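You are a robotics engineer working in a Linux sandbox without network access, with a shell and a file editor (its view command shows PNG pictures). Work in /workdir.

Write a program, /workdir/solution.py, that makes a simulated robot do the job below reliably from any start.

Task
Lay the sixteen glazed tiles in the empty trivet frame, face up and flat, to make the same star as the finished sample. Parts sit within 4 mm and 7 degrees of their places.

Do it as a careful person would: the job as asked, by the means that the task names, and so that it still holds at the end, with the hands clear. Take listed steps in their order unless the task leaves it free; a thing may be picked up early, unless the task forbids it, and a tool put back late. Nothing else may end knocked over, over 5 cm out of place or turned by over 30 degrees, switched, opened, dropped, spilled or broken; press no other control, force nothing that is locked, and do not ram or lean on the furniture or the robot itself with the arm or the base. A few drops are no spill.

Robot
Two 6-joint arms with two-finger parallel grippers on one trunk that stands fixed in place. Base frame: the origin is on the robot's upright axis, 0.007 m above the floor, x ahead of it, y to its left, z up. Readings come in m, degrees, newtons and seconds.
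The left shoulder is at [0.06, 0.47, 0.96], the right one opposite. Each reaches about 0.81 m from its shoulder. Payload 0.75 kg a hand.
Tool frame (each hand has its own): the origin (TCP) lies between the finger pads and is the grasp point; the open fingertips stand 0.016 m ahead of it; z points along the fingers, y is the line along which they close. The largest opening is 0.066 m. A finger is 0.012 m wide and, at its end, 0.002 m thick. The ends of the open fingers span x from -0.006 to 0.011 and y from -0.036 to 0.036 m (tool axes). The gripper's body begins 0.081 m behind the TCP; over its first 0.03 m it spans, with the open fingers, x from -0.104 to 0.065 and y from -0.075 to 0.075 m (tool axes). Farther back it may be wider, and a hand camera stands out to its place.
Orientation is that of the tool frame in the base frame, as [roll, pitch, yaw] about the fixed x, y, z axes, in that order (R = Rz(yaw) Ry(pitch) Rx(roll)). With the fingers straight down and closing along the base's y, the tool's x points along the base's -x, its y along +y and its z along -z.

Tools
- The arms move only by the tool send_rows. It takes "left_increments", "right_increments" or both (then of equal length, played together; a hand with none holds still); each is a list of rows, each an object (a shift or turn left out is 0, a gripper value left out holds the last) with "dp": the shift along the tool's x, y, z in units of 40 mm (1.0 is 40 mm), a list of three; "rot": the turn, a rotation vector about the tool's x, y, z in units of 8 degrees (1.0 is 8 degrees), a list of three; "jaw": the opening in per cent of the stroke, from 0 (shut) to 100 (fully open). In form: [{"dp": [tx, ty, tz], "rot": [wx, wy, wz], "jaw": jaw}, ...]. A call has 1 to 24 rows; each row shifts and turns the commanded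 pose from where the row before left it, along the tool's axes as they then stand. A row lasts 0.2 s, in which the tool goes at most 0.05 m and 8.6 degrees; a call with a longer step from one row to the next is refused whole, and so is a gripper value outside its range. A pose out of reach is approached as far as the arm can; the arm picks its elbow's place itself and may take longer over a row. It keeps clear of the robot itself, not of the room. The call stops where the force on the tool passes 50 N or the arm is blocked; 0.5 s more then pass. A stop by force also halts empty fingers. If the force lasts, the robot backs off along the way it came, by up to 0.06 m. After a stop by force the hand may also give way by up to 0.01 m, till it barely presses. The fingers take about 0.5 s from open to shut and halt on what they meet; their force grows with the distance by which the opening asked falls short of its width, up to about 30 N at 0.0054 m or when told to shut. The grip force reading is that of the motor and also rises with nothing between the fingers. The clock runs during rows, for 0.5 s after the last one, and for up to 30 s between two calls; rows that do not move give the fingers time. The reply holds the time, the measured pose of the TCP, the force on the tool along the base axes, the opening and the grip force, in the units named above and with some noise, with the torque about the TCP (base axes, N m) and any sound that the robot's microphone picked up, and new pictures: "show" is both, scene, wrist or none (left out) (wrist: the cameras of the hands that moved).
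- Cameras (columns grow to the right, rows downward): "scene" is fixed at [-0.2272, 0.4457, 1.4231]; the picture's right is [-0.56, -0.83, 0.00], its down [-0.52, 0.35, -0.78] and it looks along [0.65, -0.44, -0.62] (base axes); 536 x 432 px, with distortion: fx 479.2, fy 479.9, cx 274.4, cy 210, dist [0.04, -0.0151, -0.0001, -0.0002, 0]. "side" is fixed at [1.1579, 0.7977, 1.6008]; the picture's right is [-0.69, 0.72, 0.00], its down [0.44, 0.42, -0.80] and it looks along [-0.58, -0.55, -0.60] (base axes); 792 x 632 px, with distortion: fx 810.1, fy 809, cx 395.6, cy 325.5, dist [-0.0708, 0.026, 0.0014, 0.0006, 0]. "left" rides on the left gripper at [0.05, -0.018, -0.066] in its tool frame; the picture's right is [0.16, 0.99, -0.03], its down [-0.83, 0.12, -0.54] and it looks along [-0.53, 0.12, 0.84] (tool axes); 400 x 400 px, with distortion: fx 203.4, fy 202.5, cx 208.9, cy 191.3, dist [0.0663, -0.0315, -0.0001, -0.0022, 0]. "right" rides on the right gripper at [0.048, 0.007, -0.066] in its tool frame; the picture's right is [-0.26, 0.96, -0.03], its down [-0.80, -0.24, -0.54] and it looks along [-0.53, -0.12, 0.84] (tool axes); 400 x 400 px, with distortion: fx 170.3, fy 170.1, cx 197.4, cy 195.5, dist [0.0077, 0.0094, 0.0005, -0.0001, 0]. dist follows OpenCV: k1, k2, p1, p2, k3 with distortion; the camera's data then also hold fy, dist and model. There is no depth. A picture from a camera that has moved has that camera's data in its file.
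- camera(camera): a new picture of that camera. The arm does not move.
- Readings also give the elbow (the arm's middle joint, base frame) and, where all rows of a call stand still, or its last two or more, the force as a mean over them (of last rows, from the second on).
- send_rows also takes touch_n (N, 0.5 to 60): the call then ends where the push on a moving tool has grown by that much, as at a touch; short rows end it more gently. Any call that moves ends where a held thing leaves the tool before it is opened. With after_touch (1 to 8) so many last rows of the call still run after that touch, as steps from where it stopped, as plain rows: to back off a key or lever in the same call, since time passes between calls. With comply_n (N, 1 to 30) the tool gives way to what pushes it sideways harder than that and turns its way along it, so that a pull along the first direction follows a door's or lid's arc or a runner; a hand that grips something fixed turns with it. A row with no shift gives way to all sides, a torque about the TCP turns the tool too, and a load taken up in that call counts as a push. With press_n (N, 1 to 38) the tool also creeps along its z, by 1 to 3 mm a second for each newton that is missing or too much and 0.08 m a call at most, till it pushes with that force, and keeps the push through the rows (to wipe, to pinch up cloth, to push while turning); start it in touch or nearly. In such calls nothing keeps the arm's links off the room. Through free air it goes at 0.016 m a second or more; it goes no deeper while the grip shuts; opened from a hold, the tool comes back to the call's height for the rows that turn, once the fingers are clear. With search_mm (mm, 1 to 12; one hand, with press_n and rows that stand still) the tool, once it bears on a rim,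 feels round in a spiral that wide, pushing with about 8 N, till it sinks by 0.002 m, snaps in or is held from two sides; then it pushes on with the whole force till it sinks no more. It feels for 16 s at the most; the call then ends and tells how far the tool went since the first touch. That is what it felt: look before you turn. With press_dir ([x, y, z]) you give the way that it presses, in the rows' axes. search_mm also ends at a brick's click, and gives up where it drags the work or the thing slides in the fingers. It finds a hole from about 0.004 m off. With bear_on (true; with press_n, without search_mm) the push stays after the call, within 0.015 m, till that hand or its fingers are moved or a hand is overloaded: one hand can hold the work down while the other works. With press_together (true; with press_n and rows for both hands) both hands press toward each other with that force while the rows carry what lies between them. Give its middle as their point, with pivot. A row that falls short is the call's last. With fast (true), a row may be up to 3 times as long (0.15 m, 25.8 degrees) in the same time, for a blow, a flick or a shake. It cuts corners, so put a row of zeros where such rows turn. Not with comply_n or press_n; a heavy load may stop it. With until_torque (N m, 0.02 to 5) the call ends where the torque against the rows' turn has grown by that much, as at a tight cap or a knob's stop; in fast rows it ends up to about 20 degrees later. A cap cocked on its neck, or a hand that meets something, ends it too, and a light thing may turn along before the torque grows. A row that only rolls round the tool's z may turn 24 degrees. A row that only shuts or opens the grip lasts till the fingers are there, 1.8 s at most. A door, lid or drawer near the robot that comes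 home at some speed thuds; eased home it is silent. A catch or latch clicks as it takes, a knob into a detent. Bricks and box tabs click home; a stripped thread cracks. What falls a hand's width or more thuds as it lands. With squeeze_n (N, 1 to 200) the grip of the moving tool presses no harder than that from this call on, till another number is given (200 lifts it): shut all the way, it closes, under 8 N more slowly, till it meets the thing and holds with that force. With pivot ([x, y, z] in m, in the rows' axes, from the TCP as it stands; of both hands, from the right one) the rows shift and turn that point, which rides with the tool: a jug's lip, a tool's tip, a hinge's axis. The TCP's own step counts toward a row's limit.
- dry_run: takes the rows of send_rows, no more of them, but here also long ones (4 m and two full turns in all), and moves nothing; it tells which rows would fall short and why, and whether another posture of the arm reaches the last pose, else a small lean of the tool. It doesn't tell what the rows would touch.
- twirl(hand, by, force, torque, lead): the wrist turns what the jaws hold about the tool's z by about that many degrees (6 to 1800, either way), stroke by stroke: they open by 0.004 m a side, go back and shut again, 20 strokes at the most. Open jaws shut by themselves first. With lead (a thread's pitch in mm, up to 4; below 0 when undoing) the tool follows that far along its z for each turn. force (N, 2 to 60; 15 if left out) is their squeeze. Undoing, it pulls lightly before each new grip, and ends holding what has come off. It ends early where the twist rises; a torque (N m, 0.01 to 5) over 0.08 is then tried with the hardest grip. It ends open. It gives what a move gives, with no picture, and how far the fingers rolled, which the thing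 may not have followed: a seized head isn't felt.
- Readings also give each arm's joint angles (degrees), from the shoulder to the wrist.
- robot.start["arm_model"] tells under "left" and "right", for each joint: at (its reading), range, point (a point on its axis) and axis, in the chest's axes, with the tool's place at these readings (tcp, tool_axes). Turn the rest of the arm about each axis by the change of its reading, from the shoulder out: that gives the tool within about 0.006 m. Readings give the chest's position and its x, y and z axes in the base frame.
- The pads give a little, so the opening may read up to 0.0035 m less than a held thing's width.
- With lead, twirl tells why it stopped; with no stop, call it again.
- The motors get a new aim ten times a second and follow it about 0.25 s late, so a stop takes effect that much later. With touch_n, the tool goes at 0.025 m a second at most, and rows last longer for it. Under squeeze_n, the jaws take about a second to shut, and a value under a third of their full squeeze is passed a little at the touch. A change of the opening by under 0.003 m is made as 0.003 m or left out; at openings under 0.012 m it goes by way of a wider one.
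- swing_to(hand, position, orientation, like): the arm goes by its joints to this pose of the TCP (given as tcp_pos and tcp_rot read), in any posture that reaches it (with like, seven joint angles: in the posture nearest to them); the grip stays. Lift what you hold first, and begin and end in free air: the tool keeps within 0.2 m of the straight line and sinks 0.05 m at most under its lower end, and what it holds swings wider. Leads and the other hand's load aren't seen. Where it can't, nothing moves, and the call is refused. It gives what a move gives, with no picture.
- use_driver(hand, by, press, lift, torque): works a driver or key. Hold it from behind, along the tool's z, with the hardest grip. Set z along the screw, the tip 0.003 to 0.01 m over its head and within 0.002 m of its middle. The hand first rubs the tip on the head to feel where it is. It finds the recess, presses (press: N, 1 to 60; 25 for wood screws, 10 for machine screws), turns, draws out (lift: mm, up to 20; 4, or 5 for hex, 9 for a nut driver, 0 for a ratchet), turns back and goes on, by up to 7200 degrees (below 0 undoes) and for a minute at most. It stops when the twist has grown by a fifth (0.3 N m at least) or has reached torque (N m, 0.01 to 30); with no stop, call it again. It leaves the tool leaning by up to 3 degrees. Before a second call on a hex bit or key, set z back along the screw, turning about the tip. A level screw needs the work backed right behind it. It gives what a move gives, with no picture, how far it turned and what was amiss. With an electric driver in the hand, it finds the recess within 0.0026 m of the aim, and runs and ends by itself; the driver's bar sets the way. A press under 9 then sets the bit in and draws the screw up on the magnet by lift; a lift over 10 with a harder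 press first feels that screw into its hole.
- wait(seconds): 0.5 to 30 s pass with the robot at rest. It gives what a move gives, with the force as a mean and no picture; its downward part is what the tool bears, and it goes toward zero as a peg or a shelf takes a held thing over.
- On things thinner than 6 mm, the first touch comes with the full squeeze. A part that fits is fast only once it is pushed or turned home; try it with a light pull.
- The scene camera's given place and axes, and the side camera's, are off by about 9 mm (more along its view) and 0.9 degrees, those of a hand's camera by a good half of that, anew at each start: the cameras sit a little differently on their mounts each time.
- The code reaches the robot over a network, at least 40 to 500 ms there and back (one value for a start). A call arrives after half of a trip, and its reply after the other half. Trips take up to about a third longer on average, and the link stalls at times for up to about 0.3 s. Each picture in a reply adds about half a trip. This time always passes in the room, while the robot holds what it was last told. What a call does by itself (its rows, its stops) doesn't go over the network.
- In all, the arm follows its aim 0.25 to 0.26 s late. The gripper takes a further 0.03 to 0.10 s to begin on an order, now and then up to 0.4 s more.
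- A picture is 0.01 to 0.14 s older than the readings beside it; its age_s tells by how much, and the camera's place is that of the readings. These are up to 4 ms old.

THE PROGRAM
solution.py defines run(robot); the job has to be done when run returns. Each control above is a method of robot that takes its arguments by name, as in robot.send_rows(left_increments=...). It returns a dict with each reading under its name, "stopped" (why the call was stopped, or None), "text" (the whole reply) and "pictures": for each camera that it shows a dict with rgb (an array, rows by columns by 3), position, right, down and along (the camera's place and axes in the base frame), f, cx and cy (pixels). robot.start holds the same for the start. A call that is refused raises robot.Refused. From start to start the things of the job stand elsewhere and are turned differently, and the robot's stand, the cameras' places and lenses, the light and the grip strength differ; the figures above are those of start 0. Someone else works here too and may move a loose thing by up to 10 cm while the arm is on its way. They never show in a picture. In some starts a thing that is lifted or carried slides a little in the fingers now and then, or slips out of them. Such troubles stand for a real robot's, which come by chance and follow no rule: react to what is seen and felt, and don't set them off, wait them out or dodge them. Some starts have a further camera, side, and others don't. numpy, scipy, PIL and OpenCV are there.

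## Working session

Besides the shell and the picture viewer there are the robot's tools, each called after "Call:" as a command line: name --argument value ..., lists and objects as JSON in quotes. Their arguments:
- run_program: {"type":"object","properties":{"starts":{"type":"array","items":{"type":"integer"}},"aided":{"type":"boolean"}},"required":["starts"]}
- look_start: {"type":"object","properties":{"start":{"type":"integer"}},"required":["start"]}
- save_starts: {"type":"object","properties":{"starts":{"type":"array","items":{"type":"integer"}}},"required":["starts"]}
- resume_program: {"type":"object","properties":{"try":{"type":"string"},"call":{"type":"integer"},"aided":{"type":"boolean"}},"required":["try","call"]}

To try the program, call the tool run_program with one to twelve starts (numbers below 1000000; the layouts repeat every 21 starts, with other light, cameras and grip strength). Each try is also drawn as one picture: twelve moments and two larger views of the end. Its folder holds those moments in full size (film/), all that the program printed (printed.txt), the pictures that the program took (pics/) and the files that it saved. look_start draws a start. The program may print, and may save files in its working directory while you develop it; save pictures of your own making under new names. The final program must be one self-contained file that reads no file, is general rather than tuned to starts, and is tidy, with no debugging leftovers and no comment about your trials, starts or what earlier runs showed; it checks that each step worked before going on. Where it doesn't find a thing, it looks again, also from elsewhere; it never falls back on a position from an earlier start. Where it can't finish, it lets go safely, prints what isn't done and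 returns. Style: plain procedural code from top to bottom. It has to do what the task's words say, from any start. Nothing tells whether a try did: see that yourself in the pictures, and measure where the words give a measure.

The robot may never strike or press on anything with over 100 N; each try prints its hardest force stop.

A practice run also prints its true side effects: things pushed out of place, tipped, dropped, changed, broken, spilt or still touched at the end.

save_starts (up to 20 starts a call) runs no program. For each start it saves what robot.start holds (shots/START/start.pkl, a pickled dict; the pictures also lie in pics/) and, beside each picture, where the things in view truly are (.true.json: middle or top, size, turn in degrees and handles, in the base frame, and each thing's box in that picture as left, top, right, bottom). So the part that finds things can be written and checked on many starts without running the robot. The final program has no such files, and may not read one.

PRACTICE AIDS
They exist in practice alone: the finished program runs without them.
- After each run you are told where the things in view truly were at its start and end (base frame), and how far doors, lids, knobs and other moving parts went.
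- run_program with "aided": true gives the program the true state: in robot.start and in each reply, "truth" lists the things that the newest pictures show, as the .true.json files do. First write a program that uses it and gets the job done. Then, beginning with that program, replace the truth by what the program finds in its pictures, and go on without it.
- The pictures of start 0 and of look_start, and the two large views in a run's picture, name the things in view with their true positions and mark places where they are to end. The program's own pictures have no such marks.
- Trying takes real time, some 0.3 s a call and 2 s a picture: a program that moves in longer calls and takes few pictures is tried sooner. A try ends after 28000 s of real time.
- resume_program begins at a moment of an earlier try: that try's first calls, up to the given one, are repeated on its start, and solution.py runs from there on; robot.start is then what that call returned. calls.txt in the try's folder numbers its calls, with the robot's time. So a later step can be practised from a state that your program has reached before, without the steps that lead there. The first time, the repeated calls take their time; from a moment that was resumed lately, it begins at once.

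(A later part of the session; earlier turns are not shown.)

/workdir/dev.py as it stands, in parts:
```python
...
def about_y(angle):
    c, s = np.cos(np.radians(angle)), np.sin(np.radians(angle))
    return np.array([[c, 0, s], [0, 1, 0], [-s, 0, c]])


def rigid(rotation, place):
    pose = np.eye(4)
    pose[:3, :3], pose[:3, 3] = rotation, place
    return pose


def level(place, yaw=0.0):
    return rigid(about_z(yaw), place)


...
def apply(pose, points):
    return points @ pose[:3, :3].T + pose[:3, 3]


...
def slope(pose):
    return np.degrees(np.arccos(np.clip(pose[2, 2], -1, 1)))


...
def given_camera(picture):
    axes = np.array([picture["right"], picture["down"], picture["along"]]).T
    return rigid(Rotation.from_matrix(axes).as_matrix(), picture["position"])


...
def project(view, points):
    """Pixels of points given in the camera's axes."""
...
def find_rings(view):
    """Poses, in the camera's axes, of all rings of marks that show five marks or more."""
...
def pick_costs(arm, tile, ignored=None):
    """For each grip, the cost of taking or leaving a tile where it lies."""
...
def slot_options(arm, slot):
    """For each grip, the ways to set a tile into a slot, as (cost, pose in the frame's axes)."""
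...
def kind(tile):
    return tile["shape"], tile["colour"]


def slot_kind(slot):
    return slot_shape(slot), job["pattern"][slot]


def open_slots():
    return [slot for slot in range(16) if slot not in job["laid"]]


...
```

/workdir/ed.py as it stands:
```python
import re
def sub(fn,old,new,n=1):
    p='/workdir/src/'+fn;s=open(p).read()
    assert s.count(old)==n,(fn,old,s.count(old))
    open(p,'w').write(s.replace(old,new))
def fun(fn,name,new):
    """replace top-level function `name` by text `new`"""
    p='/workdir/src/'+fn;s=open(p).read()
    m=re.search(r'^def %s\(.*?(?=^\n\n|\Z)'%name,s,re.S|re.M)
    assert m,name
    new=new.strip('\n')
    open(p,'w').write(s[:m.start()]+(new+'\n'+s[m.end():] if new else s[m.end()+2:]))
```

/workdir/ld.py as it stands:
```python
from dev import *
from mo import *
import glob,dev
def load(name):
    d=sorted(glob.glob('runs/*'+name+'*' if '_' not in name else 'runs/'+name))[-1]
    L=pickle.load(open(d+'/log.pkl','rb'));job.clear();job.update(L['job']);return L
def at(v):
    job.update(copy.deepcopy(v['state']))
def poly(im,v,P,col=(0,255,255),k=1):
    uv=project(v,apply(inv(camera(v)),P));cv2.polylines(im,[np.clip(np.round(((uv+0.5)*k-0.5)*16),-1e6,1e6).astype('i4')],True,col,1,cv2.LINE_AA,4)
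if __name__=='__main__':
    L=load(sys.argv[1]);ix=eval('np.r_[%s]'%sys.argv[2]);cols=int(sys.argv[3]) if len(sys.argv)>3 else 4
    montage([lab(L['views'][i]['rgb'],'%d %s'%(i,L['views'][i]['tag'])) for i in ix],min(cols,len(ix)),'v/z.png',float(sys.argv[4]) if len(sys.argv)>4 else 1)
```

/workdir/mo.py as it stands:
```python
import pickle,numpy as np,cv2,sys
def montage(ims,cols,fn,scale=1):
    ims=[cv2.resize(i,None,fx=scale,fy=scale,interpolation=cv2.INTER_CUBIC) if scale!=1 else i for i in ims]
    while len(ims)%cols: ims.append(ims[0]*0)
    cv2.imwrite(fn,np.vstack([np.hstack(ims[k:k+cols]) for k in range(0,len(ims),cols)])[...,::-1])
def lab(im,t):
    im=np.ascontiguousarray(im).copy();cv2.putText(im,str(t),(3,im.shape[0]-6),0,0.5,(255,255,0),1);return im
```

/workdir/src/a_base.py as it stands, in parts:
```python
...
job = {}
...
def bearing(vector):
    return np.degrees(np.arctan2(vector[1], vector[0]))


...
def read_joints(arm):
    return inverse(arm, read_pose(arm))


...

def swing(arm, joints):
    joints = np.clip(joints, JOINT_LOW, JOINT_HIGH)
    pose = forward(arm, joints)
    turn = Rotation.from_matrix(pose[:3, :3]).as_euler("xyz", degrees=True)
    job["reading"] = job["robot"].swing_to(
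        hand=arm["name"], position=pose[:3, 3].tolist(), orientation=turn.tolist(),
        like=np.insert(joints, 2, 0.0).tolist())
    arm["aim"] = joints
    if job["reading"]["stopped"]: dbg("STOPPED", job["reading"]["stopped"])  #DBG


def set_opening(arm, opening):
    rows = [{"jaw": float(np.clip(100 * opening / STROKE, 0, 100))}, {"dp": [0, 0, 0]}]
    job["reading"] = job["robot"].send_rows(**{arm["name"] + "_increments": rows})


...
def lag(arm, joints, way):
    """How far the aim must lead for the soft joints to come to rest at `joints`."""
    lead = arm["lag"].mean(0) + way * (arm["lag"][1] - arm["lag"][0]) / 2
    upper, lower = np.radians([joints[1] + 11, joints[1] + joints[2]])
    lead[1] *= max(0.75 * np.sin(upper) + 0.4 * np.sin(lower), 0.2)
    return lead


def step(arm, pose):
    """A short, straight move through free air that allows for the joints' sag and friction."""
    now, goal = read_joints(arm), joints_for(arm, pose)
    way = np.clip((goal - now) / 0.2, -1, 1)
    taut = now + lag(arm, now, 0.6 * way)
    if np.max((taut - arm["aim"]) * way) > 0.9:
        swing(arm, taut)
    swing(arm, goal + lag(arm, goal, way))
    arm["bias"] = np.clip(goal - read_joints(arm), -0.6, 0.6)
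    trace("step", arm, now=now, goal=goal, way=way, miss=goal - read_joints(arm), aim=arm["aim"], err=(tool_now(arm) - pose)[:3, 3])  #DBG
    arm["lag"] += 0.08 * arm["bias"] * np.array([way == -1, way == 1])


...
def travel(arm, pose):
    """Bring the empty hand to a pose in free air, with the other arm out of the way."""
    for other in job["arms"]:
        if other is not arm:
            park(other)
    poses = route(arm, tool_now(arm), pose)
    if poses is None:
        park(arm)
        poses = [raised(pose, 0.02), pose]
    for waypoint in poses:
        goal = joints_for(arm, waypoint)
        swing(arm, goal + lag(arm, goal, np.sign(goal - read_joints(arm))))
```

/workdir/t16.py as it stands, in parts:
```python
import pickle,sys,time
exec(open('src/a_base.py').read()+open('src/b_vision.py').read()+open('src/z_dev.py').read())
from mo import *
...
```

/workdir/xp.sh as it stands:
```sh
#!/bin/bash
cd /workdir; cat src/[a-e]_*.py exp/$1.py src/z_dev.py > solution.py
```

```bash
cd /workdir && python3 - <<'E'
from ed import *
sub('a_base.py','''def set_opening(arm, opening):''','''def come_to_rest():
    job["reading"] = job["robot"].wait(seconds=0.5)


def set_opening(arm, opening):''')
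sub('a_base.py','''    swing(arm, goal + lag(arm, goal, way))
''','''    swing(arm, goal + lag(arm, goal, way))
    come_to_rest()
''')
sub('a_base.py','''    swing(arm, joints)
    arm["bias"] = np.clip(arm["bias"] + 0.8''','''    swing(arm, joints)
    come_to_rest()
    arm["bias"] = np.clip(arm["bias"] + 0.4''')
sub('a_base.py','''np.sign(goal - read_joints(arm))))
''','''np.sign(goal - read_joints(arm))))
    come_to_rest()
''')
E
./xp.sh e7; cat > t26.py <<'E'
exec(open('t17.py').read())
print(open_slots(),[(kind(t),t['pose'][:3,3],bearing(t['pose'][:,0]),[min(pick_costs(a,t)) for a in job['arms']]) for t in job['loose']],job['frame'][:3,3],bearing(job['frame'][:,0]))
for s in open_slots(): print(s,slot_kind(s),[[ (k,round(c,1)) for k,w in enumerate(slot_options(a,s)) for c,_ in w] for a in job['arms']])
E
for i in 2 5 7 8 9; do python3 t26.py $i | grep -v '^    ' | tail -n +2 | sed 's/np.float64//g' | cut -c1-420; done
```

```text
2 1 l3:38/2.1 r15:12/0.7 l5:30/0.8 r1:24/0.6 l7:18/0.4 r11:24/0.6 l9:24/0.5 r13:24/0.6 r14:18/0.4 r12:18/0.5 l10:24/0.4 r0:24/0.5 l8:24/0.6 r2:30/1.0 7s
[4, 6] [(('diamond', 'blue'), array([0.68, 0.17, 0.76]), (-102.0), [inf, inf])] [ 0.51 -0.01  0.77] -71.0
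4 ('diamond', 'blue') [[(17, (0.7)), (19, (0.7)), (21, (0.7)), (23, (0.7))], []]
6 ('diamond', 'white') [[(8, (0.8)), (10, (0.8)), (12, (0.5)), (14, (0.5)), (16, (0.5)), (18, (0.5)), (20, (0.6)), (22, (0.6))], [(9, (0.6)), (11, (0.6)), (13, (0.4)), (15, (0.4)), (16, (0.8)), (17, (0.5)), (18, (0.8)), (19, (0.5)), (20, (0.8)), (21, (0.7)), (22, (0.8)), (23, (0.7))]]
5 3 r5:30/1.0 r7:30/0.6 r3:24/0.4 l9:18/0.5 l11:24/0.5 r15:12/0.3 l13:38/2.4 r14:12/0.3 r0:12/0.4 r10:18/0.3 l8:24/0.5 l6:30/1.0 40s
[1, 2, 4, 12] [(('square', 'red'), array([0.68, 0.16, 0.76]), (160.0), [inf, inf]), (('diamond', 'blue'), array([0.67, 0.09, 0.76]), (154.0), [inf, inf]), (('diamond', 'blue'), array([0.59, 0.09, 0.76]), (-130.0), [inf, inf])] [ 0.49 -0.06  0.76] -68.0
1 ('square', 'red') [[], [(0, (0.3)), (0, (0.3)), (1, (0.3)), (1, (0.3)), (2, (0.3)), (2, (0.3)), (3, (0.3)), (3, (0.3)), (4, (0.2)), (4, (0.3)), (5, (0.2)), (5, (0.3)), (6, (0.2)), (6, (0.3)), (7, (0.3)), (7, (0.2)), (8, (0.2)), (8, (0.2)), (9, (0.2)), (9, (0.2)), (10, (0.2)), (10, (0.2)), (11, (0.2)), (11, (0.2)), (12, (0.3)), (12, (0.3)), (13, (0.3)), (13, (0.3)), (14, (0.3)), (14, (0.3)), (15, (0.3)), (15, (0.3))
2 ('diamond', 'white') [[(21, (0.9)), (23, (0.9))], [(0, (0.3)), (2, (0.3)), (4, (0.3)), (6, (0.3)), (8, (0.2)), (10, (0.2)), (12, (0.3)), (14, (0.3)), (16, (0.3)), (18, (0.3)), (20, (0.5)), (22, (0.5))]]
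4 ('diamond', 'blue') [[], [(1, (0.8)), (3, (0.8)), (5, (0.4)), (7, (0.4)), (9, (0.3)), (11, (0.3)), (13, (0.3)), (15, (0.3)), (17, (0.3)), (19, (0.3)), (20, (1.3)), (21, (0.5)), (22, (1.3)), (23, (0.5))]]
12 ('diamond', 'blue') [[], [(1, (0.6)), (1, (0.2)), (3, (0.2)), (3, (0.6)), (5, (0.2)), (7, (0.2)), (9, (0.2)), (11, (0.2)), (13, (0.2)), (15, (0.2)), (17, (0.3)), (19, (0.3)), (21, (0.5)), (23, (0.5))]]
7 1 r3:24/0.6 l5:24/0.4 r1:12/0.4 l7:24/0.6 l11:12/0.5 r15:12/0.3 l13:18/0.4 r9:24/0.4 l8:12/0.3 l10:12/0.4 r12:12/0.4 r14:12/0.3 r0:18/0.3 r6:24/0.5 7s
[2, 4] [(('diamond', 'blue'), array([0.66, 0.13, 0.77]), (158.0), [inf, inf])] [0.46 0.   0.78] -84.0
2 ('diamond', 'white') [[(5, (0.6)), (7, (0.6)), (8, (0.4)), (9, (0.3)), (10, (0.4)), (11, (0.3)), (12, (0.4)), (13, (0.3)), (14, (0.4)), (15, (0.3)), (16, (0.4)), (17, (0.4)), (18, (0.4)), (19, (0.4)), (20, (0.6)), (21, (0.7)), (22, (0.6)), (23, (0.7))], [(4, (0.6)), (6, (0.6)), (8, (0.4)), (9, (1.1)), (10, (0.4)), (11, (1.1)), (12, (0.4)), (13, (0.9)), (14, (0.4)), (15, (0.9)), (16, (0.4)), (17, (0.8)), (18, (0.4))
4 ('diamond', 'blue') [[(5, (0.4)), (7, (0.4)), (9, (0.3)), (11, (0.3)), (13, (0.3)), (15, (0.3)), (17, (0.4)), (19, (0.4)), (21, (0.5)), (23, (0.5))], [(4, (0.4)), (6, (0.4)), (8, (0.3)), (10, (0.3)), (12, (0.3)), (14, (0.3)), (16, (0.4)), (18, (0.4)), (20, (0.6)), (22, (0.6))]]
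8 2 r15:30/0.6 r*:24/1.0 l3:18/0.4 l13:18/0.3 l5:12/0.3 r11:30/0.6 l7:12/0.3 l9:12/0.3 l8:12/0.3 l6:12/0.3 l10:12/0.4 r*:24/0.9 l12:18/0.4 r14:30/0.8 l0:24/0.6 55s
[1, 2, 4] [(('square', 'red'), array([ 0.64, -0.08,  0.76]), (-155.0), [inf, inf]), (('diamond', 'blue'), array([ 0.64, -0.2 ,  0.76]), (-59.99999999999999), [inf, inf])] [0.5  0.09 0.76] -53.0
1 ('square', 'red') [[(0, (6.1)), (0, (4.3)), (1, (4.3)), (1, (6.1)), (2, (4.3)), (2, (6.1)), (3, (4.3)), (3, (6.1)), (4, (4.1)), (4, (0.9)), (5, (0.9)), (5, (4.1)), (6, (0.9)), (6, (4.1)), (7, (0.9)), (7, (4.1)), (8, (3.0)), (8, (0.4)), (9, (0.4)), (9, (3.0)), (10, (0.4)), (10, (3.0)), (11, (0.4)), (11, (3.0)), (12, (0.8)), (12, (0.4)), (13, (0.4)), (13, (0.8)), (14, (0.4)), (14, (0.8)), (15, (0.4)), (15, (0.8)), (1
2 ('diamond', 'white') [[(0, (0.5)), (1, (0.3)), (2, (0.5)), (3, (0.3)), (4, (0.4)), (5, (0.2)), (6, (0.4)), (7, (0.2)), (8, (0.3)), (9, (0.3)), (10, (0.3)), (11, (0.3)), (12, (0.3)), (13, (0.4)), (14, (0.3)), (15, (0.4)), (16, (0.3)), (17, (0.6)), (18, (0.3)), (19, (0.6)), (20, (0.5)), (21, (1.3)), (22, (0.5)), (23, (1.3))], []]
4 ('diamond', 'blue') [[(0, (0.6)), (1, (0.3)), (2, (0.6)), (3, (0.3)), (4, (0.6)), (5, (0.2)), (6, (0.6)), (7, (0.2)), (8, (0.6)), (9, (0.2)), (10, (0.6)), (11, (0.2)), (12, (0.6)), (13, (0.2)), (14, (0.6)), (15, (0.2)), (16, (0.8)), (17, (0.3)), (18, (0.8)), (19, (0.3)), (21, (0.5)), (23, (0.5))], []]
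9 1 r3:18/0.5 l7:18/0.4 l9:34/1.2 r1:18/0.3 l11:12/0.4 r15:12/0.3 r13:12/0.3 r0:12/0.3 l14:38/2.5 l12:30/0.8 l10:18/0.4 l8:18/0.4 r6:24/0.5 r4:18/0.5 56s
[2, 5] [(('square', 'yellow'), array([0.62, 0.2 , 0.77]), (-161.0), [inf, inf])] [ 0.47 -0.04  0.77] -86.0
2 ('diamond', 'white') [[(13, (0.5)), (15, (0.5)), (16, (0.7)), (17, (0.5)), (18, (0.7)), (19, (0.5)), (20, (0.7)), (21, (0.7)), (22, (0.7)), (23, (0.7))], [(0, (0.4)), (1, (0.5)), (2, (0.4)), (3, (0.5)), (4, (0.3)), (5, (0.4)), (6, (0.3)), (7, (0.4)), (8, (0.3)), (9, (0.4)), (10, (0.3)), (11, (0.4)), (12, (0.3)), (13, (0.4)), (14, (0.3)), (15, (0.4)), (16, (0.3)), (17, (0.5)), (18, (0.3)), (19, (0.5)), (20, (0.5)), 
5 ('square', 'yellow') [[(4, (6.6)), (5, (6.6)), (6, (6.6)), (7, (6.6)), (8, (0.7)), (9, (0.7)), (10, (0.7)), (11, (0.7)), (12, (0.4)), (13, (0.4)), (14, (0.4)), (15, (0.4)), (16, (0.4)), (17, (0.4)), (18, (0.4)), (19, (0.4)), (20, (0.6)), (21, (0.6)), (22, (0.6)), (23, (0.6))], [(0, (5.2)), (1, (5.2)), (2, (5.2)), (3, (5.2)), (4, (3.4)), (4, (6.4)), (5, (6.4)), (5, (3.4)), (6, (6.4)), (6, (3.4)), (7, (6.4)), (7, (3.
```

Call:
run_program --starts '[11]' --aided true

```text
start 11: the program ran to its end; ended at 640 s after 565 calls; force stops 0; side effects: none; picture: runs/014_start11/film.png
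truly, at the start (base frame, m): empty trivet frame middle [0.545, 0.024, 0.763], turned -51.0 degrees; green square tile middle [0.669, 0.303, 0.761], turned -20.0 degrees; red square tile middle [0.508, 0.287, 0.761], turned 124.0 degrees; green square tile middle [0.413, 0.218, 0.761], turned -38.0 degrees; yellow square tile middle [0.613, 0.285, 0.761], turned -31.0 degrees; green square tile middle [0.674, -0.128, 0.761], turned -88.0 degrees; red square tile middle [0.503, -0.216, 0.761], turned 126.0 degrees; green square tile middle [0.435, -0.21, 0.761], turned 106.0 degrees; yellow square tile middle [0.602, -0.123, 0.761], turned 167.0 degrees; blue diamond tile middle [0.523, 0.217, 0.761], turned -39.0 degrees; white diamond tile middle [0.58, -0.253, 0.761], turned -82.0 degrees; blue diamond tile middle [0.668, 0.204, 0.761], turned -97.0 degrees; white diamond tile middle [0.529, -0.124, 0.761], turned 178.0 degrees; blue diamond tile middle [0.432, 0.314, 0.761], turned 74.0 degrees; white diamond tile middle [0.598, 0.218, 0.761], turned -145.0 degrees; blue diamond tile middle [0.661, -0.217, 0.761], turned 0.0 degrees
truly, at the end (base frame, m): empty trivet frame middle [0.545, 0.024, 0.763], turned -51.0 degrees; green square tile middle [0.669, 0.303, 0.761], turned -20.0 degrees; red square tile middle [0.508, 0.287, 0.761], turned 124.0 degrees; green square tile middle [0.413, 0.218, 0.761], turned -38.0 degrees; yellow square tile middle [0.613, 0.285, 0.761], turned -31.0 degrees; green square tile middle [0.674, -0.128, 0.761], turned -88.0 degrees; red square tile middle [0.503, -0.216, 0.761], turned 126.0 degrees; green square tile middle [0.435, -0.21, 0.761], turned 106.0 degrees; yellow square tile middle [0.602, -0.123, 0.761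], turned 167.0 degrees; blue diamond tile middle [0.523, 0.217, 0.761], turned -39.0 degrees; white diamond tile middle [0.58, -0.253, 0.761], turned -82.0 degrees; blue diamond tile middle [0.668, 0.204, 0.761], turned -97.0 degrees; white diamond tile middle [0.529, -0.124, 0.761], turned 178.0 degrees; blue diamond tile middle [0.432, 0.314, 0.761], turned 74.0 degrees; white diamond tile middle [0.598, 0.218, 0.761], turned -145.0 degrees; blue diamond tile middle [0.661, -0.217, 0.761], turned 0.0 degrees
[0.37 0.3  0.94 0.56 0.4  0.71 0.52 0.44 1.09] [array([[-0.15, -2.3 , -0.8 , -0.29, -0.19, -0.23],
       [ 0.15, -0.36, -0.2 ,  0.27,  0.2 ,  0.18]]), array([[-0.16, -2.3 , -0.8 , -0.15, -0.19, -0.15],
       [ 0.16, -0.39, -0.21,  0.27,  0.2 ,  0.15]])]
real 473 s, cpu 2 s, 0 views
```

```bash
cd /workdir && cat > t27.py <<'E'
from dev import *
import json,glob
out={}
for i in range(21):
    th=json.load(open(glob.glob(f'shots/{i}/pics/*side.true.json')[0]))['things'];fr=th[0]
    job.update(scale=fr['size'][0]/.25,frame=level([*fr['centre'][:2],fr['foot_top_z'][1]],fr['yaw']))
    s=pickle.load(open(f'shots/{i}/start.pkl','rb'));v=dict(s['pictures']['scene'])
    v['rgb']=cv2.resize(v['rgb'],None,fx=2,fy=2,interpolation=cv2.INTER_CUBIC);v.update(f=v['f']*2,fy=v['fy']*2,cx=v['cx']*2+.5,cy=v['cy']*2+.5)
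    c=project(v,apply(inv(given_camera(v)),job['frame'][:3,3]+[.27,0,.13]));y,x=np.mgrid[:864,:1072];v['rgb'][np.hypot(x-c[0],y-c[1])>170]=0
    P=[given_camera(v)@r for r in find_rings(v)];P=[p for p in P if slope(p)>20]
    T=np.array([t['centre'][:2] for t in th[1:]])-fr['centre'][:2];d=T[T[:,1]>0].mean(0)-T[T[:,1]<0].mean(0)
    print(i,'%.1f'%(bearing(d)-90),[(p[:3,3]-job['frame'][:3,3],round(bearing(-p[:,2]),1),round(slope(p))) for p in P])
    a=bearing(P[0][:3,3]-job['frame'][:3,3]) if P else bearing(d)-90
    out[i]=level(job['frame'][:3,3],a)@rigid(about_y(-55),[.275,0,.125])
pickle.dump(out,open('samples.pkl','wb'))
E
python3 t27.py | sed 's/np.float64//g; s/array//'; python3 ld.py 010 '21,0,8,18' 4 1
```

```text
0 5.9 [(([0.24, 0.03, 0.12]), (3.8), 55)]
1 1.6 [(([0.28, 0.  , 0.13]), (-1.0), 55)]
2 0.3 [(([0.3 , 0.02, 0.14]), (1.0), 55)]
3 -5.9 [(([ 0.29, -0.03,  0.1 ]), (-8.3), 54)]
4 5.0 [(([0.27, 0.05, 0.11]), (5.7), 55)]
5 -11.8 []
6 -6.9 [(([ 0.26, -0.05,  0.13]), (-9.3), 54)]
7 -10.6 [(([ 0.26, -0.08,  0.13]), (-12.5), 55)]
8 3.8 [(([0.27, 0.  , 0.12]), (1.0), 56)]
9 -10.0 []
10 -3.8 [(([ 0.3 , -0.03,  0.11]), (-5.5), 55)]
11 2.1 [(([0.26, 0.02, 0.12]), (1.0), 55)]
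12 -12.6 []
13 -7.8 [(([ 0.29, -0.01,  0.13]), (-9.7), 56)]
14 -11.7 []
15 7.8 [(([0.27, 0.04, 0.12]), (6.2), 55)]
16 -0.6 [(([0.29, 0.05, 0.13]), (0.4), 55)]
17 -7.5 [(([ 0.3 , -0.03,  0.13]), (-4.7), 55)]
18 -8.5 [(([ 0.27, -0.06,  0.1 ]), (-11.3), 55)]
19 -2.4 [(([ 0.25, -0.01,  0.13]), (-4.7), 55)]
20 2.2 [(([0.29, 0.01, 0.12]), (-0.1), 55)]
```

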